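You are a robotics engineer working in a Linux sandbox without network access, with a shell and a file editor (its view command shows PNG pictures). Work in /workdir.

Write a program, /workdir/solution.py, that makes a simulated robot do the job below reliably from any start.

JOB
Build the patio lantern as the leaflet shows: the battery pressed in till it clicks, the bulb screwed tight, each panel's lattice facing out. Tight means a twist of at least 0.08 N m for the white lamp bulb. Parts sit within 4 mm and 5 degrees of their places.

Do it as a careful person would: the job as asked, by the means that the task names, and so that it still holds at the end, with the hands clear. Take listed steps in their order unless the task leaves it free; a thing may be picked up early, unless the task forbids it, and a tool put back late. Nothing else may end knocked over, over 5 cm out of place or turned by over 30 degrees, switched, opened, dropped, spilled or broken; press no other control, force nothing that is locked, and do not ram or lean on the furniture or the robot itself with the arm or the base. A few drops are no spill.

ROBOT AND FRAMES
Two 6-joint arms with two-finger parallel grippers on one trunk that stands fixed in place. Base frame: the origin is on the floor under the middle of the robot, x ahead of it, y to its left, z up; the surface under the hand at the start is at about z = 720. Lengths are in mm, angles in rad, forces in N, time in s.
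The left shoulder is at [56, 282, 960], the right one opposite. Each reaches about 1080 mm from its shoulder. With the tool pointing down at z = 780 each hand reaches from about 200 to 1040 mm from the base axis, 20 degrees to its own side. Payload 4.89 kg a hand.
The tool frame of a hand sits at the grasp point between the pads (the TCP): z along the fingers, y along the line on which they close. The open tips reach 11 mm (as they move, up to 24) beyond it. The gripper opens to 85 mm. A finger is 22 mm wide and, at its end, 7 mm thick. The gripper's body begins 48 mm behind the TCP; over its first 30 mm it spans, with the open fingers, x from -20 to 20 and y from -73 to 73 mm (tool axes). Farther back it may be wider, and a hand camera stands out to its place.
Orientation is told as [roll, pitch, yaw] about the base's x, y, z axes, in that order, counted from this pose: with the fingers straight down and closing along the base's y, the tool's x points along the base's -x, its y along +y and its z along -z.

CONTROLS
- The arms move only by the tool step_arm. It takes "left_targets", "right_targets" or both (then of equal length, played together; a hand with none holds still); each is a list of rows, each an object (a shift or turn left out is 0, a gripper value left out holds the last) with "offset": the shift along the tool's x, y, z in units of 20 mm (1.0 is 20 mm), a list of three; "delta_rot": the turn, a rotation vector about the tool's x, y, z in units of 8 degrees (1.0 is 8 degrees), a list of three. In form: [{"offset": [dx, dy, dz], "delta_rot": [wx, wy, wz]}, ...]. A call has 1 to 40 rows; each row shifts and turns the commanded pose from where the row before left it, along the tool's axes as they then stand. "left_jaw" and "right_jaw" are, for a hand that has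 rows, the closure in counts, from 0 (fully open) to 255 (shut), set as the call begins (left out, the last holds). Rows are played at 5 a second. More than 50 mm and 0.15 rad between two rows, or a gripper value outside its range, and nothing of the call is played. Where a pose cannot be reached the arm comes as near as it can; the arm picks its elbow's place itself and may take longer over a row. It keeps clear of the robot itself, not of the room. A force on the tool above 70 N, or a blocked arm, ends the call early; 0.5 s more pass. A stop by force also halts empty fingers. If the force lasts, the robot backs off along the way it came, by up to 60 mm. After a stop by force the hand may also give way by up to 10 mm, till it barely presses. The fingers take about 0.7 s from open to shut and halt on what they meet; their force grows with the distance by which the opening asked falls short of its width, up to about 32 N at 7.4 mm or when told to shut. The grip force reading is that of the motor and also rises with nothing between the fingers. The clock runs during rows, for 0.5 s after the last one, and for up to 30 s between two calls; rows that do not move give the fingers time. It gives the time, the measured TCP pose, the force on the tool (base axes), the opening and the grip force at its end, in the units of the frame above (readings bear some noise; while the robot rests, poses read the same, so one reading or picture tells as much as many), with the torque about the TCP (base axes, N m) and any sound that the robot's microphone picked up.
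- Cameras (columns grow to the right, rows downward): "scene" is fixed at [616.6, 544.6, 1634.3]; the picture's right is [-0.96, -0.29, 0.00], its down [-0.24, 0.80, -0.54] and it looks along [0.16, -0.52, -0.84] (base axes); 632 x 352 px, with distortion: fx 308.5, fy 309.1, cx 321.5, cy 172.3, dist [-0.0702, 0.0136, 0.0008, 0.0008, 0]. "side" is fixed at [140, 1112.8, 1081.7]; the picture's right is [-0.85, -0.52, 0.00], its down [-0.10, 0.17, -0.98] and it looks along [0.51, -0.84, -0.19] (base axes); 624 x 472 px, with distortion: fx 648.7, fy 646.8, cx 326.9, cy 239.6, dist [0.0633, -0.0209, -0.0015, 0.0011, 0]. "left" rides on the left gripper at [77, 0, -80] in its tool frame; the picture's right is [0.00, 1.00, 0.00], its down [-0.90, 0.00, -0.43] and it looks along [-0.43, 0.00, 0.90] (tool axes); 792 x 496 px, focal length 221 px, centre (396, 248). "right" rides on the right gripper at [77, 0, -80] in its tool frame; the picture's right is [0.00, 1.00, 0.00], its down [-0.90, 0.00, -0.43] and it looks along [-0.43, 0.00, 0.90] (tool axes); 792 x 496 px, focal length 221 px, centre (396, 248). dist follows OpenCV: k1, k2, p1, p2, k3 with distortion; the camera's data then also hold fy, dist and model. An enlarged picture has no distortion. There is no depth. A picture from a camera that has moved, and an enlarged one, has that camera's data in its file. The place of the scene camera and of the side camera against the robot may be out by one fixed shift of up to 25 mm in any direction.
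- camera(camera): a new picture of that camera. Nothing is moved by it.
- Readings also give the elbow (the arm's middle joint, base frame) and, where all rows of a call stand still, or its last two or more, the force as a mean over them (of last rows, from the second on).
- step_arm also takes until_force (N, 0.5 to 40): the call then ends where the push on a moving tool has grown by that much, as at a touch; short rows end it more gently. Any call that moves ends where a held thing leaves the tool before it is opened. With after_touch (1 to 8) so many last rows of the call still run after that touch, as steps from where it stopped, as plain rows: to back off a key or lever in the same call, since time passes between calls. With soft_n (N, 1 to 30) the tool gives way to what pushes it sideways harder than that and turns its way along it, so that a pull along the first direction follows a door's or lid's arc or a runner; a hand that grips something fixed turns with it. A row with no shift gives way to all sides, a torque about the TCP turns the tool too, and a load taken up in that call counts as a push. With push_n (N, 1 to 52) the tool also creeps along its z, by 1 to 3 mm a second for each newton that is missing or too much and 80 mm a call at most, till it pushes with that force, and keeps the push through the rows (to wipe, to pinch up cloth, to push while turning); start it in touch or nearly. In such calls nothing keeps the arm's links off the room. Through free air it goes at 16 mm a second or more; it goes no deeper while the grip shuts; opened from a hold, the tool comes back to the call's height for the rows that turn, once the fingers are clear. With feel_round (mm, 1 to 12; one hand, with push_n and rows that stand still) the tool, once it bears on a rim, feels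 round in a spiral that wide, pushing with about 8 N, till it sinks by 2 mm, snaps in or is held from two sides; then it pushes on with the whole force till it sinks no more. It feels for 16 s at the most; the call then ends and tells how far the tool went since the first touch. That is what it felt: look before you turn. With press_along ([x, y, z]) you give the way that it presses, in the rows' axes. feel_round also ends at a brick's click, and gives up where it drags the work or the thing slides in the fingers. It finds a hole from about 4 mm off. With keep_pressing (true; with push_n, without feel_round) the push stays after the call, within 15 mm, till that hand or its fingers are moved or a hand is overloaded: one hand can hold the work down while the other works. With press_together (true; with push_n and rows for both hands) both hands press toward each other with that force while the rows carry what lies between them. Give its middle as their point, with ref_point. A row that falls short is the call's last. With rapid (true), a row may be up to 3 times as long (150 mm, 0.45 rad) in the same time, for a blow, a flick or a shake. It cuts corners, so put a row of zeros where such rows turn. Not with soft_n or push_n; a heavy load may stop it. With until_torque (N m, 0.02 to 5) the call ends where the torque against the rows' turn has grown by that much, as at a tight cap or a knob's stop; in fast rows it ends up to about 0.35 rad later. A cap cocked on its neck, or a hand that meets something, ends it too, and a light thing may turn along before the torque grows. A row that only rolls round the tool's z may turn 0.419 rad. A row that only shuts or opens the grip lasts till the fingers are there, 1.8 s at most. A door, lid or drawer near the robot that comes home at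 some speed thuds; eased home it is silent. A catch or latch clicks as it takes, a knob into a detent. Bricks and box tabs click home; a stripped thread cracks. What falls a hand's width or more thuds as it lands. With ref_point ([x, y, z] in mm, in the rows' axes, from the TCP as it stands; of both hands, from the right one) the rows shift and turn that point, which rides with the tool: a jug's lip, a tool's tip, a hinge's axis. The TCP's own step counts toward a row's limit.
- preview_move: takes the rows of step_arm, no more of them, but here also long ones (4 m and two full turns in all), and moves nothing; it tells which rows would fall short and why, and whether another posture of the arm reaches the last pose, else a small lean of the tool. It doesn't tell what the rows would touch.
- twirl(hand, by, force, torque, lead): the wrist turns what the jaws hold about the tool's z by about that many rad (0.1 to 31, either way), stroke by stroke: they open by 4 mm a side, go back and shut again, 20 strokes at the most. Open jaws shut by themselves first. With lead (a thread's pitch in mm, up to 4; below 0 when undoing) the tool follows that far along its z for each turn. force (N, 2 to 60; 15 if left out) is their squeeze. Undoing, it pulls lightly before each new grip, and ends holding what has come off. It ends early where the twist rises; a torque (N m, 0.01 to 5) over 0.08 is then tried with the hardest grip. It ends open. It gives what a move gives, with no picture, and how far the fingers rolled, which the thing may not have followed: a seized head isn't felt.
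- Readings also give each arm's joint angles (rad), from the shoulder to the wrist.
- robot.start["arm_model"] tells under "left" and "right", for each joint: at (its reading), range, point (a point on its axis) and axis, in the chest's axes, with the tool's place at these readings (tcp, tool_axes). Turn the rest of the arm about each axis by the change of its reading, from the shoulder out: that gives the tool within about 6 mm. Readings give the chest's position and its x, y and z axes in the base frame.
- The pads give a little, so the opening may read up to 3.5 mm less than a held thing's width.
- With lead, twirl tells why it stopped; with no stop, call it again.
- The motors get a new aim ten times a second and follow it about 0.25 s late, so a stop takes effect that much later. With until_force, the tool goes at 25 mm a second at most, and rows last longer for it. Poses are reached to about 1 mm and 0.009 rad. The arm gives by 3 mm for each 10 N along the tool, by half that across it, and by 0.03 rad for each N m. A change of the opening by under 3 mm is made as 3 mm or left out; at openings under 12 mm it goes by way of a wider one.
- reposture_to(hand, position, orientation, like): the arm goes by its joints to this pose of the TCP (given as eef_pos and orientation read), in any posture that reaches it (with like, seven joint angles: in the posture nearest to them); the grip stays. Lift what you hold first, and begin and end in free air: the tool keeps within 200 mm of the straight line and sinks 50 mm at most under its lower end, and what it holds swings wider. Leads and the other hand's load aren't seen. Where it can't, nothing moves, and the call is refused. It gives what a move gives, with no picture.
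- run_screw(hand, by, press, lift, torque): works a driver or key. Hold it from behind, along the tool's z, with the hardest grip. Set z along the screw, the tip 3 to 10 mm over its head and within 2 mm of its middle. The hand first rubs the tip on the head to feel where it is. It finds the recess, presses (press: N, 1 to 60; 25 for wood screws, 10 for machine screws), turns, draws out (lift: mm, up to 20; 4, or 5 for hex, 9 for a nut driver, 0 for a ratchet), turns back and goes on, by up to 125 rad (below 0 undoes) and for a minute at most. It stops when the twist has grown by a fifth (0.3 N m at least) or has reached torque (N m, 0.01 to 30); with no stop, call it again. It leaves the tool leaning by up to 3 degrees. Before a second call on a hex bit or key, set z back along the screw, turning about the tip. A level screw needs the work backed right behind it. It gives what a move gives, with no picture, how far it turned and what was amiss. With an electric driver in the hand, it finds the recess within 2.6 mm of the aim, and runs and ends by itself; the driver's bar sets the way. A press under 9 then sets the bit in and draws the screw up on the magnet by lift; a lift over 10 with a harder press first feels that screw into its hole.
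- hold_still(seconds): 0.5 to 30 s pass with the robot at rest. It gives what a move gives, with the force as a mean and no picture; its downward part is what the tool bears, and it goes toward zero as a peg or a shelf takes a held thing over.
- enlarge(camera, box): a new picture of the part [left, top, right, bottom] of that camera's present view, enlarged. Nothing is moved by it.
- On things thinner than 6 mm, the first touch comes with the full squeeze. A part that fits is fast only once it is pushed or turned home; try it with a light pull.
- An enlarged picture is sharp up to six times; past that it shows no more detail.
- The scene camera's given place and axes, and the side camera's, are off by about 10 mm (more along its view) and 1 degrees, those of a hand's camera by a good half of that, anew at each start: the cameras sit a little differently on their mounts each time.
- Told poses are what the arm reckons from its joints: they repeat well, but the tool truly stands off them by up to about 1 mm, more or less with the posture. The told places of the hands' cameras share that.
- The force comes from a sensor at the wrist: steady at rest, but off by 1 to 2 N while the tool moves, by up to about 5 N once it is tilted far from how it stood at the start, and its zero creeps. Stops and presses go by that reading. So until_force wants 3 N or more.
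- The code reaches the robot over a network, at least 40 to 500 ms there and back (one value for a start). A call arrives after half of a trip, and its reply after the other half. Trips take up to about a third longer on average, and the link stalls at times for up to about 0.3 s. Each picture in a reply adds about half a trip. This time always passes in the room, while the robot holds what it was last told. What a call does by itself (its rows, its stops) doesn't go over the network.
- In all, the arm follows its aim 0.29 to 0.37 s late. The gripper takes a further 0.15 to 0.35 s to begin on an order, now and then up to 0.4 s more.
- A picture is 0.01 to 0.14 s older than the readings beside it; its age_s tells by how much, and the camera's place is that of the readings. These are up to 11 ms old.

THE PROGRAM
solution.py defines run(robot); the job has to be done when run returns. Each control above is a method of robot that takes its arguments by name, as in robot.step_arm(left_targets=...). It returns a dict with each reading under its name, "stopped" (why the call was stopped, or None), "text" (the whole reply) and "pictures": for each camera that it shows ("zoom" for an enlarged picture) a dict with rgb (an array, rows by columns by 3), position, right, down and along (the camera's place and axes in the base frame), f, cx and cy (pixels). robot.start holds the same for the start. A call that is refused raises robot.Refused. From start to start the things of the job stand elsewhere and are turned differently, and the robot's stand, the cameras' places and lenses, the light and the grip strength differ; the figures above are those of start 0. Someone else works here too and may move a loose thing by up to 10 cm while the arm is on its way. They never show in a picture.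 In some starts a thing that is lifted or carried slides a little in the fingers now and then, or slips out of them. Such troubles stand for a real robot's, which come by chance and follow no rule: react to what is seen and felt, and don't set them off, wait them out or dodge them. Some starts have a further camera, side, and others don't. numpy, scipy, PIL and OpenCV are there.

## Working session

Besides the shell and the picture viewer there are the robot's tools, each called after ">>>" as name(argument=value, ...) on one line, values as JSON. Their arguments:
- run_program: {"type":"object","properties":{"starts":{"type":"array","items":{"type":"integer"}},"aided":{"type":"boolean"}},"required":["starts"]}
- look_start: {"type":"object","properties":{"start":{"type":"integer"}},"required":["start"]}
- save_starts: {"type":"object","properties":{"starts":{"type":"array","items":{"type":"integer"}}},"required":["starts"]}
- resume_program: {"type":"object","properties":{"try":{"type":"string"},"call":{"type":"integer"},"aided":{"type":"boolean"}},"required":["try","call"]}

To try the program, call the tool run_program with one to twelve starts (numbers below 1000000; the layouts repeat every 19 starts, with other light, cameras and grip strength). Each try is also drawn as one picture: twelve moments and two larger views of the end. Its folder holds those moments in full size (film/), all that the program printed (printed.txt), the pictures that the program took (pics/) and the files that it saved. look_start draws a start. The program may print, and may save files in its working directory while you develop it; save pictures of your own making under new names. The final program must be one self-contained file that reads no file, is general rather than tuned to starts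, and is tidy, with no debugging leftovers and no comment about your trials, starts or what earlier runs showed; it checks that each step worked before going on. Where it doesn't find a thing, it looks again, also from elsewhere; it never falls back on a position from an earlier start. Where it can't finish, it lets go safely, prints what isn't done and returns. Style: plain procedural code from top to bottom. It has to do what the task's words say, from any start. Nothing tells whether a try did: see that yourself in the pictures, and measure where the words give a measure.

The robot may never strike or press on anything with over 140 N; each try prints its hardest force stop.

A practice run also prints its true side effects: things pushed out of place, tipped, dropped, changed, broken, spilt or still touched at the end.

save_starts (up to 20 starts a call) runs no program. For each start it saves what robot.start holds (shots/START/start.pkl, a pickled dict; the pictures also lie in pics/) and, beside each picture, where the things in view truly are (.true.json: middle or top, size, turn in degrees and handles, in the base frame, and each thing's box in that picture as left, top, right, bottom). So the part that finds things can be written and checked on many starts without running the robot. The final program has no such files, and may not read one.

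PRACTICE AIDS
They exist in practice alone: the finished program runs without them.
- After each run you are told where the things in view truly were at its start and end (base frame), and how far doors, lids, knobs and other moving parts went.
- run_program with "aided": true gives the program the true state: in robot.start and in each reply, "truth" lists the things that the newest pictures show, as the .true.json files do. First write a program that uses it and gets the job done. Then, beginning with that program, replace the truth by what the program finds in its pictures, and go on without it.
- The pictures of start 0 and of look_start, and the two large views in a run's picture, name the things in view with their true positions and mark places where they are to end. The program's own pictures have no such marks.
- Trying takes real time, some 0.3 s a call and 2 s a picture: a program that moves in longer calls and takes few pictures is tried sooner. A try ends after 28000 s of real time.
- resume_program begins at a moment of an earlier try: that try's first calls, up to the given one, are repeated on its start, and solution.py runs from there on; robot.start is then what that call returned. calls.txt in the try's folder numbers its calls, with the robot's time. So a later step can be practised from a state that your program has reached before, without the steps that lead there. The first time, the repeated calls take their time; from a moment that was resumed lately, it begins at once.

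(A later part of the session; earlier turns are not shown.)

```bash
cd /workdir && cat src/p1_model.py src/p2_motion.py | head -520
```

```text
"""Builds the patio lantern: base, battery, bulb, four posts, four panels, roof.

Lengths are in mm and poses are 4 x 4 matrices in the robot's base frame. A part's own frame has its
origin in the middle of its foot and z pointing up, as the part stands in the finished lantern.
"""
from types import SimpleNamespace

import cv2
import numpy as np
from numpy.linalg import inv, norm
from scipy.optimize import least_squares
from scipy.spatial import ConvexHull
from scipy.spatial.transform import Rotation


class Setback(Exception):
    """A step did not work out and has to be tried afresh."""


# ---------------------------------------------------------------- poses

def frame(at=(0, 0, 0), x=0.0, y=0.0, z=0.0):
    """The pose at a point, turned about x, then y, then z by so many degrees."""
    pose = np.eye(4)
    pose[:3, :3] = Rotation.from_euler('xyz', [x, y, z], degrees=True).as_matrix()
    pose[:3, 3] = at
    return pose


def pointing(at, yaw=0.0, lean=0.0):
    """A tool pose with the fingers down; a positive lean lowers the camera's side."""
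    return frame(at, y=180 - lean, z=yaw)


def screw(change):
    """The pose made of a shift and a rotation vector."""
    pose = np.eye(4)
    pose[:3, :3] = cv2.Rodrigues(np.array(change[3:6], float))[0]
    pose[:3, 3] = change[:3]
    return pose


def shifted(pose, by):
    pose = pose.copy()
    pose[..., :3, 3] += by
    return pose


def raised(pose, by):
    return shifted(pose, (0, 0, by))


def placed(pose, points):
    """Points given in a pose's frame, seen from outside it."""
    return points @ np.swapaxes(pose[..., :3, :3], -1, -2) + pose[..., None, :3, 3]


def apart(a, b):
    """Distance and angle in degrees between two poses."""
    return norm(a[:3, 3] - b[:3, 3]), np.degrees(Rotation.from_matrix(a[:3, :3].T @ b[:3, :3]).magnitude())


def heading(pose):
    return np.degrees(np.arctan2(pose[1, 0], pose[0, 0]))


def line(start, end, step):
    """Poses on the straight way from one pose to another, both included."""
    turn = Rotation.from_matrix(start[:3, :3].T @ end[:3, :3]).as_rotvec()
    way = end[:3, 3] - start[:3, 3]
    count = max(1, int(np.ceil(max(norm(way) / step, norm(turn) / 0.1))))
    return np.array([shifted(start @ screw(np.r_[0, 0, 0, turn * t]), way * t) for t in np.linspace(0, 1, count + 1)])


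# ---------------------------------------------------------------- the kit

TABLE = 720.0
UP = np.array([0, 0, 1.0])
QUARTERS = (0, 90, 180, 270)

# Each kind of thing as boxes: middle, half size.
SOLIDS = {
    'base': [((0, 0, 6), (82, 82, 6)), ((0, 0, 21), (78, 78, 9)), ((0, 12, 33), (14, 14, 3)), ((0, 12, 41), (4, 4, 6))],
    'battery': [((0, 0, 18), (29.7, 10.6, 17.7))],
    'bulb': [((0, 0, 37), (18, 18, 37))],
    'post': [((0, 0, 78), (10, 10, 78))],
    'panel': [((0, 0, 69.5), (51.5, 2.15, 69.5))],
    'roof': [((0, 0, 6), (76, 76, 6)), ((0, 0, 14), (82.7, 82.7, 2)), ((0, 0, 21), (42, 42, 4)), ((0, 0, 40), (11.7, 11.7, 16))],
    'post holder': [((0, 0, 17.5), (34.6, 125, 17.5))],
    'panel holder': [((0, 0, 13.2), (66.2, 120.4, 13.2))],
    'leaflet': [((2, 0, 153), (2, 210, 153)), ((135, 0, 153), (130, 208, 2))],
}

# The slots of the holders, how the parts lean in them, and their seats on the base. A panel's lattice faces its -y.
SLOTS = {
    'post': [frame((0, y, 10)) for y in (-93, -31, 31, 93)],
    'panel': [frame((0, y, 8)) for y in (-90, -30, 30, 90)],
}
LEAN = {'post': frame(), 'panel': frame((0, -0.8, 0), x=3)}
SEATS = {
    'battery': [frame((0, -32, 14))],
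    'bulb': [frame((0, 12, 36))],
    'post': [frame(z=turn) @ frame((58, 58, 14)) for turn in QUARTERS],
    'panel': [frame(z=turn) @ frame((0, -58, 30)) for turn in QUARTERS],
    'roof': [frame((0, 0, 159))],
}
# How far above its seat a part first meets the lantern, and the turns about z that leave it the same.
DEPTH = {'battery': 16, 'bulb': 11, 'post': 16, 'panel': 140, 'roof': 10}
TURNS = {'battery': (0, 180), 'bulb': range(0, 360, 30), 'post': QUARTERS, 'panel': (0,), 'roof': QUARTERS}


def outline(kind):
    """Points along the edges of a thing's boxes."""
    points = []
    for middle, half in SOLIDS[kind]:
        ticks = [np.linspace(-1, 1, int(h / 9) + 2) for h in half]
        grid = np.stack(np.meshgrid(*ticks), -1).reshape(-1, 3)
        points.append(middle + grid[(abs(grid) == 1).sum(1) >= 2] * half)
    return np.vstack(points)


def add_thing(cell, kind, pose, on=None):
    thing = SimpleNamespace(kind=kind, pose=pose, on=on, number=len(cell.things), tries=0, fast=kind not in ('battery', 'bulb'))
    cell.things.append(thing)
    return thing


def all_of(cell, kind):
    return [thing for thing in cell.things if thing.kind == kind]


def the(cell, kind):
    return all_of(cell, kind)[0]


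def riders(cell, thing):
    return [other for other in cell.things if other.on is thing]


def relocate(cell, thing, pose):
    """Notes a thing's new pose; what stands in it goes along."""
    for rider in riders(cell, thing):
        rider.pose = pose @ inv(thing.pose) @ rider.pose
    thing.pose = pose


def besides(cell, thing):
    """All else that rests on the table."""
    return [other for other in cell.things if other is not thing and other.on not in ('lost', *SIDE)]


def free_seats(cell, thing, host, seats):
    taken = [other.pose for other in besides(cell, thing) if other.kind == thing.kind]
    return [seat for seat in seats if all(apart(host.pose @ seat, pose)[0] > 15 for pose in taken)]


def upright(thing):
    return thing.pose[2, 2] > 0.9


def centre_of(kind):
    return np.array(SOLIDS[kind][0][0], float)


def middle_of(thing):
    return placed(thing.pose, centre_of(thing.kind)[None])[0]


def upended(thing):
    """A thing's pose with top and foot changed round."""
    return thing.pose @ frame(2 * centre_of(thing.kind), y=180)


def squared(pose, own, wanted):
    """A pose turned the shortest way that makes one direction run along another."""
    axis = np.cross(own, wanted)
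    turn = axis / max(norm(axis), 1e-9) * np.arctan2(norm(axis), own @ wanted)
    return frame(pose[:3, 3]) @ screw(np.r_[0, 0, 0, turn]) @ frame(-pose[:3, 3]) @ pose


def nearest_axis(thing, direction):
    """Of a thing's six axis directions, the one nearest to a direction."""
    axes = np.vstack([thing.pose[:3, :3].T, -thing.pose[:3, :3].T])
    return axes[np.argmax(axes @ direction)]


def attitude_of(thing):
    """A thing's pose when laid flat on its lowest side, counted from the point on the ground under its middle."""
    pose = squared(thing.pose, nearest_axis(thing, UP), UP)
    middle = placed(pose, centre_of(thing.kind)[None])[0]
    return shifted(pose, (-middle[0], -middle[1], -placed(pose, outline(thing.kind))[:, 2].min()))


def gaps(points, things):
    """Each point's distance from the nearest of these things."""
    nearest = np.full(points.shape[:-1], 1000.0)
    for thing in things:
        local = (points - thing.pose[:3, 3]) @ thing.pose[:3, :3]
        for middle, half in SOLIDS[thing.kind]:
            nearest = np.minimum(nearest, norm(np.maximum(abs(local - middle) - half, 0), axis=-1))
    return nearest


def free_run(solids, starts, ends):
    """How much of each straight way, as a share, is covered before it runs into a box; a solid is a pose and boxes."""
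    share = np.ones(len(starts))
    for pose, boxes in solids:
        start, way = (starts - pose[:3, 3]) @ pose[:3, :3], (ends - starts) @ pose[:3, :3] + 1e-9
        for middle, half in boxes:
            a, b = [(middle - start + side * (np.array(half) - 0.3)) / way for side in (-1, 1)]
            entry = np.maximum(np.minimum(a, b).max(1), 0)
            share = np.where(entry < np.maximum(a, b).min(1), np.minimum(share, entry), share)
    return share


def inside_table(cell, points):
    """How far each point lies inside the table's edge."""
    return -(points[..., :2] @ cell.table[:, :2].T + cell.table[:, 2]).max(-1)


def heights(cell, spots, things):
    """The height of the topmost surface at each spot."""
    floor = np.c_[spots[:, :2], np.zeros(len(spots))]
    tops = 1500 * (1 - free_run([(thing.pose, SOLIDS[thing.kind]) for thing in things], floor + 1500 * UP, floor))
    return np.maximum(tops, TABLE * (inside_table(cell, spots) > 0))


# ---------------------------------------------------------------- the arms

SIDE = {'left': 1.0, 'right': -1.0}
OTHER = {'left': 'right', 'right': 'left'}
SHOULDER = np.array([60.0, 420.0, 960.0])
TRUNK = np.array([200.0, 480.0, 1080.0])
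UPPER_ARM, FOREARM, WRIST_ASIDE, WRIST_AHEAD, TOOL_LENGTH = 425.0, 392.0, 134.0, 100.0, 242.0
JOINT_LOW = np.array([-2.9, -1.55, 0.25, -1.05, 0.35, -2.98])
JOINT_HIGH = np.array([2.9, 1.9, 2.65, 4.6, 2.8, 2.98])

# Balls (x, y, z, radius) round the gripper's body, its camera and the wrist, in the tool's frame.
HAND_BALLS = np.array([
    (0, 0, -68, 24), (0, 42, -88, 26), (0, -42, -88, 26), (0, 0, -108, 40), (0, 0, -150, 42), (0, 0, -195, 42),
    (0, 0, -242, 45), (0, 0, -275, 42), (50, 0, -110, 24), (82, 0, -91, 32)], float)


def turned(vectors, axis, angles):
    """Each vector turned about a coordinate axis by its own angle."""
    i, j = (axis + 1) % 3, (axis + 2) % 3
    result = vectors.copy()
    result[:, i] = np.cos(angles) * vectors[:, i] - np.sin(angles) * vectors[:, j]
    result[:, j] = np.sin(angles) * vectors[:, i] + np.cos(angles) * vectors[:, j]
    return result


def joints_for(hand, tools):
    """Joint angles for a stack of tool poses; NaN where the arm cannot get there."""
    mirror = np.array([1, SIDE[hand], 1])
    x, z = tools[:, :3, 0] * mirror, tools[:, :3, 2] * mirror
    wrist = tools[:, :3, 3] * mirror - TOOL_LENGTH * z - SHOULDER
    with np.errstate(invalid='ignore'):
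        out = np.sqrt(wrist[:, 0] ** 2 + wrist[:, 1] ** 2 - WRIST_ASIDE ** 2)
        swing = np.arctan2(wrist[:, 1], wrist[:, 0]) + np.arctan2(WRIST_ASIDE, out)
        x, z = turned(x, 2, -swing), turned(z, 2, -swing)
        bend, pitch = np.arccos(-z[:, 1]), np.arctan2(-z[:, 0], -z[:, 2])
        ahead, up = out - WRIST_AHEAD * np.cos(pitch), wrist[:, 2] + WRIST_AHEAD * np.sin(pitch)
        elbow = np.arccos((ahead ** 2 + up ** 2 - UPPER_ARM ** 2 - FOREARM ** 2) / (2 * UPPER_ARM * FOREARM))
    lift = np.arctan2(ahead, up) - np.arctan2(FOREARM * np.sin(elbow), UPPER_ARM + FOREARM * np.cos(elbow))
    x = turned(turned(x, 1, -pitch), 0, -bend)
    joints = np.c_[-swing, lift, elbow, lift + elbow - pitch, bend, np.arctan2(x[:, 2], -x[:, 0])]
    joints[np.isnan(elbow)] = np.nan
    return joints


def reachable(hand, tools, spare=0.0):
    """Which poses lie inside the joints' ranges, with that many rad to spare."""
    joints = joints_for(hand, tools)
    return np.all((joints > JOINT_LOW + spare) & (joints < JOINT_HIGH - spare), 1)


def arm_points(hand, joints):
    """Elbow, end of the forearm and the two wrist joints for a stack of joint angles."""
    slope, pitch, none = joints[:, 1] + joints[:, 2], joints[:, 1] + joints[:, 2] - joints[:, 3], 0 * joints[:, 0]
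    elbow = UPPER_ARM * np.c_[np.sin(joints[:, 1]), none, np.cos(joints[:, 1])]
    end = elbow + FOREARM * np.c_[np.sin(slope), none, np.cos(slope)]
    inner = end - (0, WRIST_ASIDE, 0)
    outer = inner + WRIST_AHEAD * np.c_[np.cos(pitch), none, -np.sin(pitch)]
    return [(turned(point, 2, -joints[:, 0]) + SHOULDER) * (1, SIDE[hand], 1) for point in (elbow, end, inner, outer)]


def tools_for(hand, joints):
    """Tool poses for a stack of joint angles."""
    axes = []
    for axis in ((-1.0, 0, 0), (0, -1.0, 0)):
        axis = turned(turned(np.tile(axis, (len(joints), 1)), 1, joints[:, 5]), 0, joints[:, 4])
        axis = turned(turned(axis, 1, joints[:, 1] + joints[:, 2] - joints[:, 3]), 2, -joints[:, 0])
        axes.append(axis * (1, SIDE[hand], 1))
    x, z = axes
    tools = np.tile(np.eye(4), (len(joints), 1, 1))
    tools[:, :3] = np.stack([x, np.cross(z, x), z, arm_points(hand, joints)[3] + TOOL_LENGTH * z], -1)
    return tools


def tip_reach(opening):
    """How far the finger tips reach beyond the TCP."""
    return 24.3 - 57 * (1 - np.sqrt(1 - (opening / 114 - 0.104) ** 2))


def finger_balls(opening):
    tip, half = tip_reach(opening), opening / 2
    links = [(x, half + 3.5, tip - 3.5, 3.5) for x in (-7.5, 7.5)] + [(x, half + 5, tip - 15, 7) for x in (-5, 5)]
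    links += [(0, half + 7, tip - 32, 13), (0, 0.6 * half + 26, tip - 68, 22)]
    return np.array([(x, side * y, z, radius) for x, y, z, radius in links for side in (1, -1)])


def arm_balls(hand, tools, opening):
    """Middles and radii of balls that cover the arm at each tool pose; the first ten are the fingers."""
    elbow, end, inner, outer = arm_points(hand, joints_for(hand, tools))
    links = [elbow + (end - elbow) * t for t in np.linspace(0, 1, 6)]
    links += [end + (inner - end) * t for t in (-0.2, 0.5, 1)] + [inner + (outer - inner) * t for t in (-0.25, 0.5)]
    own = np.vstack([finger_balls(opening), HAND_BALLS])
    middles = np.concatenate([placed(tools, own[:, :3]), np.stack(links, 1)], 1)
    return middles, np.r_[own[:, 3], 65, np.full(len(links) - 1, 46)]


def between_arms(hand, tools, other_tool):
    """The gap between the two arms for each pose of one hand."""
    middles, radii = arm_balls(hand, tools, 85)
    others, other_radii = arm_balls(OTHER[hand], other_tool[None], 85)
    return (norm(middles[:, :, None] - others[0], axis=-1) - radii[:, None] - other_radii).min((1, 2))


def room(cell, hand, tools, opening, ignore=(), load=None, other_arm=True):
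    """The least gap, at each tool pose, between the arm with its load and all else; negative out of reach."""
    least = np.full(len(tools), -100.0)
    fine = reachable(hand, tools, -0.03)
    if not fine.any():
        return least
    things = [thing for thing in cell.things if thing.on != hand and not any(thing is x for x in ignore)]
    middles, radii = arm_balls(hand, tools[fine], opening)
    gap = (gaps(middles, things) - radii).min(1)
    above = middles[..., 2] - radii - TABLE
    above[:, :10] *= 20  # the fingers may come much closer to the table than the rest
    gap = np.minimum(gap, np.maximum(above, -inside_table(cell, middles) - radii).min(1))
    gap = np.minimum(gap, (norm(np.maximum(abs(middles) - TRUNK, 0), axis=-1) - radii).min(1))
    if load is not None:
        gap = np.minimum(gap, gaps(placed(tools[fine], load), things).min(1))
    if other_arm:
        gap = np.minimum(gap, between_arms(hand, tools[fine], cell.aim[OTHER[hand]]) - 30)
    least[fine] = gap
    return least

# ---------------------------------------------------------------- moving

STILL = {'offset': [0, 0, 0]}
HIGHWAY = TABLE + 190
PARKING = {hand: pointing((470, 540 * side, TABLE + 360), -45 * side, 20) for hand, side in SIDE.items()}


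def tool_pose(cell, hand):
    return frame(cell.reading[hand + '_eef_pos'], *np.degrees(cell.reading[hand + '_orientation'])) @ frame(y=180)


def opening_of(cell, hand):
    return cell.reading[hand + '_opening']


def held_by(cell, hand):
    return next((thing for thing in cell.things if thing.on == hand), None)


def take_reading(cell, reply):
    cell.reading = reply
    for hand in SIDE:
        thing = held_by(cell, hand)
        if thing:
            relocate(cell, thing, tool_pose(cell, hand) @ inv(thing.grip))
    return reply


def rebase(cell, hand):
    """Counts further moves from where the hand is measured to be."""
    cell.aim[hand] = tool_pose(cell, hand)


def play(cell, hand, rows, opening=None, **options):
    """Plays rows of any number, and tells whether they all ran."""
    if opening is not None:
        options[hand + '_jaw'], cell.shut[hand] = int(round(255 * (1 - opening / 85))), opening == 0
    for first in range(0, len(rows), 40):
        reply = take_reading(cell, cell.robot.step_arm(**{hand + '_targets': rows[first:first + 40]}, **options))
        cut_short = bool(reply['stopped']) or 'out of reach' in reply['text']
        if cut_short or 'push_n' in options:
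            rebase(cell, hand)
        thing = held_by(cell, hand)
        if thing and opening_of(cell, hand) < thing.width - 2.5:
            thing.on = 'lost'
            relocate(cell, thing, raised(thing.pose, TABLE - placed(thing.pose, outline(thing.kind))[:, 2].min()))
            raise Setback(f'the {thing.kind} slipped out of the fingers')
        if cut_short:
            return False
    return True


def follow(cell, hand, path, opening=None, rest=0, **options):
    """Moves along poses that begin at the hand's present aim, and tells whether nothing stopped it."""
    steps = inv(path[:-1]) @ path[1:]
    turns = Rotation.from_matrix(steps[:, :3, :3]).as_rotvec() / np.radians(8)
    rows = [{'offset': (step[:3, 3] / 20).tolist(), 'delta_rot': turn.tolist()} for step, turn in zip(steps, turns)]
    cell.aim[hand] = path[-1]
    return play(cell, hand, rows + [STILL] * rest, opening, **options)


def set_jaws(cell, hand, opening):
    play(cell, hand, [STILL] * 2, opening)


def glide(cell, hand, goal, step=25.0, **options):
    return follow(cell, hand, line(cell.aim[hand], goal, step), **options)


def settle(cell, hand):
    """Makes up for what the hand, in free air, stands off its aim."""
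    goal = cell.aim[hand]
    for _ in range(2):
        distance, angle = apart(tool_pose(cell, hand), goal)
        if distance > 1.5 or angle > 0.5:
            rebase(cell, hand)
            glide(cell, hand, goal, 10, rest=1)


def go(cell, hand, goal, step=25.0):
    """Moves in a straight line through free air."""
    if not glide(cell, hand, goal, step, rest=1):
        raise Setback(f'the {hand} hand was stopped on its way')
    settle(cell, hand)


def ascent(hand, tool, height):
    """The way up to a height, drawn in toward the shoulder where the arm's reach asks for it."""
    inward = SHOULDER * (1, SIDE[hand], 1) - tool[:3, 3]
    inward[2] = 0
    pulls = np.arange(0, 200, 4.0)[:, None] * inward / norm(inward)
    path = [tool]
    for rise in np.arange(12, height - tool[2, 3] + 12, 12.0):
        choices = shifted(np.tile(raised(tool, rise), (len(pulls), 1, 1)), pulls)
        path.append(choices[np.argmax(reachable(hand, choices, -0.01))])


def route(cell, hand, start, goal, opening, load=None, ignore=(), other_arm=True):
    """A clear way up, across and down again as three stacks of poses, or None."""
    hanging = np.vstack([(0, 0, 24)] + ([load] if load is not None else []))
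    lowest = max(pose[2, 3] - placed(pose, hanging)[:, 2].min() for pose in (start, goal))
    ends = room(cell, hand, np.array([start, goal]), opening, ignore, load, other_arm)
    for extra in (0, 35, 70, 120, 180) if reachable(hand, goal[None], -0.03)[0] else ():
        height = max(HIGHWAY + lowest, min(start[2, 3], goal[2, 3])) + extra
        up, down = ascent(hand, start, height), ascent(hand, goal, height)[::-1]
        first, last = joints_for(hand, np.array([up[-1], down[0]]))
        if np.isnan(first + last).any():
            continue
        count = int(max(abs(last - first).max() / 0.04, apart(up[-1], down[0])[0] / 12)) + 2
        across = tools_for(hand, np.linspace(first, last, count))
        needed = (min(12, ends[0] - 2), min(15, ends.min() + 5), min(12, ends[1] - 2))
        legs = (up, across, down)
        if all(room(cell, hand, leg, opening, ignore, load, other_arm).min() >= gap for leg, gap in zip(legs, needed)):
            return legs
    return None


def load_of(kind, grip):
    """A held thing's outline in the tool's frame."""
    return placed(inv(grip), outline(kind))


def thinned(path):
    """As few of a path's poses as the length of a row allows."""
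    kept = [path[0]]
    for pose, following in zip(path[1:], path[2:]):
        distance, angle = apart(kept[-1], following)
        if distance > 38 or angle > 7:
            kept.append(pose)
    return np.vstack([path[:1]] + [line(a, b, 45)[1:] for a, b in zip(kept, kept[1:] + [path[-1]])])


def travel(cell, hand, goal, opening=None):
    """Takes the hand over everything on the table to a pose in free air."""
    thing, other = held_by(cell, hand), OTHER[hand]
    load = load_of(thing.kind, thing.grip) if thing else None
    width = max(opening_of(cell, hand), opening or 0)
    if hand == cell.watcher:
        cell.watcher = None
    legs = route(cell, hand, cell.aim[hand], goal, width, load)
    crowded = other == cell.watcher and not between_arms(hand, goal[None], cell.aim[other])[0] > 70
    if (legs is None or crowded) and goal is not PARKING[hand]:
        park(cell, other)
        legs = route(cell, hand, cell.aim[hand], goal, width, load)
    if legs is None:
        raise Setback(f'there is no clear way for the {hand} hand')
    for leg, options in zip(legs, ({}, {'opening': opening, 'rest': 1}, {'rest': 2, 'until_force': 15})):
        if len(leg) > 1 and not follow(cell, hand, thinned(leg), **options):
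            raise Setback(f'the {hand} hand was stopped on its way')
    settle(cell, hand)


def park(cell, hand):
    if apart(cell.aim[hand], PARKING[hand])[0] > 20:
        travel(cell, hand, PARKING[hand])


def take_hand(cell, hand):
    """Makes this the working hand and gets the other out of its way."""
    cell.hand = hand
    if cell.watcher != OTHER[hand]:
        park(cell, OTHER[hand])


def post_watcher(cell, host, depth):
    """Has the idle hand look at a thing across its corner, clear of the working arm on its way down so far."""
    hand, working = OTHER[cell.hand], cell.aim[cell.hand]
    bearings, distances = [values.ravel() for values in np.meshgrid(np.arange(70, 151, 5.0) * SIDE[hand], (340, 410, 500, 620))]
    tools = np.array([frame(host.pose[:3, 3], z=bearing) @ pointing((distance, 0, 410), 180, 35 + distance / 20)
                      for bearing, distance in zip(bearings, distances)])
```

```bash
cd /workdir && sed -n 165,182p src/p2_motion.py; cat src/p3_vision.py
```

```text
def post_watcher(cell, host, depth):
    """Has the idle hand look at a thing across its corner, clear of the working arm on its way down so far."""
    hand, working = OTHER[cell.hand], cell.aim[cell.hand]
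    bearings, distances = [values.ravel() for values in np.meshgrid(np.arange(70, 151, 5.0) * SIDE[hand], (340, 410, 500, 620))]
    tools = np.array([frame(host.pose[:3, 3], z=bearing) @ pointing((distance, 0, 410), 180, 35 + distance / 20)
                      for bearing, distance in zip(bearings, distances)])
    costs = abs((bearings - heading(host.pose)) % 90 - 45) + 0.1 * distances
    costs += 0.15 * np.minimum(norm(tools[:, :3, 3] - cell.aim[hand][:3, 3], axis=1), 80)
    fine = reachable(hand, tools, 0.15) & (tools[:, 1, 3] * SIDE[hand] > 200) & (room(cell, hand, tools, 85) > 50)
    fine &= between_arms(hand, tools, raised(working, -depth)) > 80
    for i in np.argsort(costs):
        if fine[i] and route(cell, hand, cell.aim[hand], tools[i], 85):
            if apart(cell.aim[hand], tools[i])[0] > 20:
                travel(cell, hand, tools[i])
            cell.watcher = hand
            return

# ---------------------------------------------------------------- the edges that things show

def edge(a, b):
    """Points along a straight edge, each followed by the edge's direction."""
    a, b = np.array(a, float), np.array(b, float)
    count = max(2, int(round(norm(b - a) ** 0.7 / 1.8)))
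    along = (np.arange(count)[:, None] + 0.75) / (count + 0.5)
    return np.c_[a + (b - a) * along, np.tile((b - a) / norm(b - a), (count, 1))]


def corners_of(half_x, half_y, z, x=0.0, y=0.0):
    return [(x + i * half_x, y + j * half_y, z) for i, j in ((1, 1), (-1, 1), (-1, -1), (1, -1))]


def loop(corners):
    return np.vstack([edge(a, b) for a, b in zip(corners, corners[1:] + corners[:1])])


def struts(lower, upper):
    return np.vstack([edge(a, b) for a, b in zip(lower, upper)])


def block(half_x, half_y, bottom, top):
    lower, upper = corners_of(half_x, half_y, bottom), corners_of(half_x, half_y, top)
    return np.vstack([loop(lower), loop(upper), struts(lower, upper)])


def circle(radius, z, y=0.0, count=20):
    cos, sin = np.cos(np.arange(count) * 2 * np.pi / count), np.sin(np.arange(count) * 2 * np.pi / count)
    return np.c_[radius * cos, y + radius * sin, np.full(count, z), -sin, cos, np.zeros(count)]


def carried(pose, edges):
    return np.c_[placed(pose, edges[:, :3]), edges[:, 3:] @ pose[:3, :3].T]


def post_end(z):
    """The outline of a post's end, with a groove in each side."""
    side = [((10, -10, z), (10, -2.8, z)), ((10, 2.8, z), (10, 10, z)), ((6, -2.8, z), (6, 2.8, z))]
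    return np.vstack([carried(frame(z=turn), edge(a, b)) for turn in QUARTERS for a, b in side])


EDGES = {
    'base': np.vstack([loop(corners_of(78, 78, 30)), loop(corners_of(32.3, 13.3, 30, 0, -32)), circle(20, 36, 12)]
                      + [loop(corners_of(12.3, 12.3, 30, x, y)) for x in (-58, 58) for y in (-58, 58)]),
    'battery': block(29.7, 10.6, 0.3, 35.7),
    'post': np.vstack([post_end(0), post_end(156), struts(corners_of(10, 10, 0), corners_of(10, 10, 156))]),
    'panel': block(51.5, 2.15, 0, 139),
    'roof': np.vstack([loop(corners_of(82.7, 82.7, 16)), block(11.7, 11.7, 31.5, 55.8)]),
    'post holder': np.vstack([loop(corners_of(34.6, 125, z)) for z in (0, 35)]
                             + [loop(corners_of(11, 11, 35, 0, slot[1, 3])) for slot in SLOTS['post']]),
    'panel holder': np.vstack([loop(corners_of(66.2, 120.4, z)) for z in (0, 26.4)]
                              + [loop(corners_of(55, 3.2, 26.4, 0, slot[1, 3])) for slot in SLOTS['panel']]),
    'leaflet': loop([(0, 210, 2), (0, -210, 2), (0, -210, 306), (0, 210, 306)]),
}


def bulb_edges(eye):
    """The bulb's contour as seen from a point in its own frame."""
    facing = frame(z=np.degrees(np.arctan2(eye[1], eye[0])))
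    distance = max(np.hypot(eye[0], eye[1]), 1e-6)
    sides = []
    for radius, bottom, top in ((17, 0, 14), (18, 14, 56)):
        if distance > radius:
            x, y = radius ** 2 / distance, radius * np.sqrt(1 - (radius / distance) ** 2)
            sides += [edge((x, side * y, bottom), (x, side * y, top)) for side in (1, -1)]
    foot = circle(17, 0, count=24)
    foot = foot[(foot[:, 0] * distance > 17 ** 2) | (eye[2] < 0)]
    away = np.hypot(distance, eye[2] - 56)
    towards = frame((0, 0, 56), y=np.degrees(np.arctan2(distance, eye[2] - 56)))
    dome = carried(towards, circle(18 * np.sqrt(1 - (18 / away) ** 2), 18 ** 2 / away, count=32))
    return carried(facing, np.vstack(sides + [foot, dome[dome[:, 2] >= 56]]))


def edges_of(thing, eye):
    return carried(thing.pose, bulb_edges(placed(inv(thing.pose), eye[None])[0]) if thing.kind == 'bulb' else EDGES[thing.kind])


def hand_boxes(opening):
    """The gripper as boxes in the tool's frame, for what it hides."""
    tip, half = tip_reach(opening), opening / 2
    boxes = [((0, 0, -64), (20, 30 + half / 2, 18)), ((0, 0, -190), (36, 40, 105))]
    for side in (1, -1):
        boxes += [((0, side * (half + 4), tip - 19), (12, 4.5, 20)), ((0, side * (half + 14), tip - 44), (15, 14, 26))]
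    return boxes


def unhidden(cell, view, points, skip=None):
    """Which points a view shows past the things and the hands."""
    solids = [(thing.pose, SOLIDS[thing.kind]) for thing in cell.things if thing.on != 'lost' and thing is not skip]
    return free_run(solids + view.hands, points, view.pose[:3, 3]) == 1


def edges_seen(cell, view, thing):
    """The edges of a thing, and of what stands in it, that a view should show."""
    eye = view.pose[:3, 3]
    parts = []
    for part in [thing] + riders(cell, thing):
        edges = edges_of(part, eye)
        parts.append(edges[unhidden(cell, view, edges[:, :3], part if part.kind == 'bulb' else None)])
    edges = np.vstack(parts)
    rays = edges[:, :3] - eye
    crossing = norm(np.cross(rays, edges[:, 3:]), axis=1) > 0.08 * norm(rays, axis=1)
    return edges[crossing & in_picture(view, edges[:, :3])]


# ---------------------------------------------------------------- pictures

WIDTH, HEIGHT, FOCAL = 792, 496, 221.1
MOUNT = frame((77, 0, -80), y=-25.5) @ frame(z=90)


def pixels(view, points):
    local = (points - view.pose[:3, 3]) @ view.pose[:3, :3]
    return view.centre + view.focal * local[..., :2] / np.maximum(local[..., 2:], 1e-3)


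def values_at(view, image, points):
    column, row = np.clip(pixels(view, points), 0, np.array(image.shape[1::-1]) - 1).astype(int).T
    return image[row, column]


def in_picture(view, points):
    return values_at(view, view.usable, points) > 0


def sample(image, at):
    at = (at - 0.5).astype(np.float32)
    return cv2.remap(image, at[..., 0], at[..., 1], cv2.INTER_LINEAR)


def view_from(cell, hand, picture):
    pose = np.eye(4)
    pose[:3, :3] = Rotation.from_matrix(np.array([picture['right'], picture['down'], picture['along']]).T).as_matrix()
    pose[:3, 3] = picture['position']
    rgb = cv2.GaussianBlur(np.asarray(picture['rgb'], np.float32), (0, 0), 0.8)
    hands = [(tool_pose(cell, either), hand_boxes(opening_of(cell, either))) for either in SIDE]
    usable = np.pad(np.ones(np.subtract(rgb.shape[:2], 10), np.uint8), 5)
    return SimpleNamespace(hand=hand, hands=hands, rgb=rgb, usable=usable, pose=pose @ cell.mount_error[hand],
                           focal=picture['f'], centre=np.array([picture['cx'], picture['cy']]), fields={})


def unexplained(cell, view, sought):
    """A view without the other things' edges, and without the patterned ones among them."""
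    usable = view.usable.copy()
    for thing in besides(cell, sought):
        if thing.kind in ('leaflet', 'panel', 'post'):
            points = placed(thing.pose, outline(thing.kind))
            cv2.fillConvexPoly(usable, cv2.convexHull(np.int32(np.clip(pixels(view, points), -5000, 5000))), 0)
        points = edges_seen(cell, view, thing)[:, :3]
        for at, depth in zip(pixels(view, points), (points - view.pose[:3, 3]) @ view.pose[:3, 2]):
            cv2.circle(usable, (int(at[0]), int(at[1])), int(4 * view.focal / max(depth, 50)) + 1, 0, -1)
    return SimpleNamespace(**{**vars(view), 'usable': usable, 'fields': {}})


def picture_of(cell, hand, points, margin=15):
    """A hand's picture, enlarged to just hold these points and so many mm round them."""
    pose = tool_pose(cell, hand) @ MOUNT @ cell.mount_error[hand]
    whole = np.array([WIDTH, HEIGHT])
    camera = SimpleNamespace(pose=pose, focal=FOCAL, centre=whole / 2)
    spread = margin * np.vstack([np.eye(3), -np.eye(3)])
    at = np.clip(pixels(camera, (points[:, None] + spread).reshape(-1, 3)), 0, whole)
    size = whole * np.clip((np.ptp(at, axis=0) / whole).max(), 1 / 6, 1)
    corner = np.clip((at.min(0) + at.max(0) - size) / 2, 0, whole - size)
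    box = [int(value) for value in np.r_[corner, corner + size]]
    return view_from(cell, hand, cell.robot.enlarge(camera=hand, box=box)['pictures']['zoom'])


def edge_field(view, blur):
    """For each pixel, how plainly an edge runs within so many pixels, as the cosine and sine of its doubled angle."""
    if blur not in view.fields:
        light = view.rgb.mean(2, keepdims=True) + 25
        gx, gy = [cv2.Sobel(view.rgb, cv2.CV_32F, *order, scale=1 / 8) / light for order in ((1, 0), (0, 1))]
        doubled = np.dstack([(gy * gy - gx * gx).sum(2), -2 * (gx * gy).sum(2)])
        doubled *= view.usable[..., None] / (norm(doubled, axis=2, keepdims=True) + 0.05 ** 2)
        field = max(1.5, blur) * (cv2.GaussianBlur(doubled, (0, 0), blur) - 0.7 * cv2.GaussianBlur(doubled, (0, 0), 2.5 * blur))
        view.fields[blur] = field / np.hypot(1, norm(field, axis=2, keepdims=True))
    return view.fields[blur]


# ---------------------------------------------------------------- fitting things to pictures

def scores(view, edges, poses, blur):
    """How well edges lie on the picture's when carried by each of these poses; blur is in mm."""
    total = np.zeros(len(poses), np.float32)
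    if len(edges):
        depth = norm(placed(poses[::len(poses) // 50 + 1], edges[:, :3]).mean((0, 1)) - view.pose[:3, 3])
        field = edge_field(view, max(1.0, round(2 * blur * view.focal / depth) / 2))
        points, directions = np.float32(np.c_[edges[:, :3], np.ones(len(edges))].T), np.float32(edges[:, 3:].T)
        for first in range(0, len(poses), 1000):
            rows = np.float32(np.swapaxes(inv(view.pose)[:3] @ poses[first:first + 1000], 0, 1))
            (x, y, z), (dx, dy, dz) = rows @ points, rows[..., :3] @ directions
            x, y = x / z, y / z
            dx, dy = dx - x * dz, dy - y * dz
            u, v = [float(view.focal) * value + (float(centre) - 0.5) for value, centre in zip((x, y), view.centre)]
            found = cv2.remap(field, u, v, cv2.INTER_LINEAR)
            along = (found[..., 0] * (dx * dx - dy * dy) + found[..., 1] * 2 * dx * dy) / (dx * dx + dy * dy + 1e-6)
            total[first:first + 1000] = along.sum(1)
    return total


def combined(turns, shifts):
    """Each of some poses followed by each of some shifts."""
    return shifted(np.repeat(turns, len(shifts), 0), np.tile(shifts, (len(turns), 1)))


def grid(*ranges):
    return np.stack(np.meshgrid(*ranges, indexing='ij'), -1).reshape(-1, len(ranges))


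def steps(reach, step):
    return np.arange(-reach, reach + step / 2, step)


def best_move(cell, views, thing, pivot, turns, shifts, blur=1.3):
    """Of some turns about a pivot and some shifts, the pair that brings a thing best onto the pictures."""
    moves = combined(pivot @ np.array(turns) @ inv(pivot), shifts)
    total = sum(scores(view, edges_seen(cell, view, thing), moves, blur) for view in views)
    return moves[np.argmax(total - 0.1 * np.tile(norm(shifts, axis=1), len(turns)))]


def nudge(cell, views, thing, *search):
    relocate(cell, thing, best_move(cell, views, thing, *search) @ thing.pose)


def match_edges(view, edges, reach):
    """For each edge point: the direction across it, how far that way the picture's edge lies, and mm per pixel."""
    points = edges[:, :3]
    across = np.cross(points - view.pose[:3, 3], edges[:, 3:])
    across /= norm(across, axis=1, keepdims=True)
    at = pixels(view, points)
    along = pixels(view, points + edges[:, 3:]) - at
    along /= norm(along, axis=1, keepdims=True)
    normal = np.c_[-along[:, 1], along[:, 0]]
    scale = 1 / ((pixels(view, points + across) - at) * normal).sum(1)
    offsets = steps(16, 0.5)
    line_at = at[:, None] + offsets[:, None] * normal[:, None]
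    profile = np.mean([sample(view.rgb, line_at + k * along[:, None]) for k in (-3, -1.5, 0, 1.5, 3)], 0)
    slope = norm(profile[:, 2:] - profile[:, :-2], axis=2)
    before, here, after = slope[:, :-2], slope[:, 1:-1], slope[:, 2:]
    contrast = here / (profile[:, 2:-2].mean(2) + 25)
    nearness = offsets[2:-2] / np.maximum(reach / abs(scale), 2)[:, None]
    merit = np.sqrt(contrast) * np.exp(-1.5 * nearness ** 2)
    merit *= (here > before) & (here >= after) & (contrast > 0.03) & (abs(nearness) < 1.3)
    best = np.arange(len(points)), merit.argmax(1)
    between = 0.25 * (before[best] - after[best]) / np.minimum(before[best] - 2 * here[best] + after[best], -1e-6)
    return across, np.where(merit[best] > 0, (offsets[2:-2][best[1]] + between) * scale, np.nan), abs(scale)


def refine(cell, views, movers):
    """Fits poses to the pictures' edges. A mover is a thing, a pivot, and its doubt in mm and degrees about that.

    All views but the first may give a little, as the two arms do not quite agree on where they are.
    """
    views = views[:1] + [SimpleNamespace(**vars(view)) for view in views[1:]]
    things = [mover[0] for mover in movers]
    movers = movers + [(view, view.pose, (1, 1, 1, 0.2, 0.2, 0.1)) for view in views[1:]]
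    doubt = np.concatenate([np.r_[spread[:3], np.radians(spread[3:])] for _, _, spread in movers])
    moved = np.zeros(len(doubt))
    for reach in (2.5, 2.0, 1.5, 1.0, 0.8):
        slopes, misses = [np.zeros((0, len(doubt)))], [np.zeros(0)]
        for view in views:
            for thing in things:
                edges = edges_seen(cell, view, thing)
                if len(edges):
                    across, miss, scale = match_edges(view, edges, reach)
                    blocks = [((mover is thing) - (mover is view)) * np.c_[
                        across @ pivot[:3, :3], np.cross(edges[:, :3] - pivot[:3, 3], across) @ pivot[:3, :3]]
                        for mover, pivot, _ in movers]
                    noise, found = 0.2 + 0.6 * scale, np.isfinite(miss)
                    slopes.append((np.hstack(blocks) * doubt / noise[:, None])[found])
                    misses.append((miss / noise)[found])
        slopes, misses, step = np.vstack(slopes), np.concatenate(misses), np.zeros(len(doubt))
        for _ in range(6):
            weights = 0.3 / (1 + ((misses - slopes @ step) / reach) ** 2) ** 2
            step = np.linalg.solve((slopes.T * weights) @ slopes + np.eye(len(doubt)), (slopes.T * weights) @ misses - moved)
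        moved += step
        for (mover, pivot, _), change in zip(movers, (step * doubt).reshape(-1, 6)):
            relocate(cell, mover, pivot @ screw(change) @ inv(pivot) @ mover.pose)
    return [agreement(cell, views, thing) for thing in things]


def edges_met(cell, views, thing):
    """How many of a thing's edge points the pictures show where they should be, and out of how many."""
    hits = count = 0
    for view in views:
        edges = edges_seen(cell, view, thing)
        if len(edges):
            _, miss, scale = match_edges(view, edges, 0.8)
            hits, count = hits + np.sum(abs(miss) < 0.4 + 0.8 * scale), count + len(edges)
    return hits, count


def agreement(cell, views, thing):
    hits, count = edges_met(cell, views, thing)
    return hits / max(count, 25)
```

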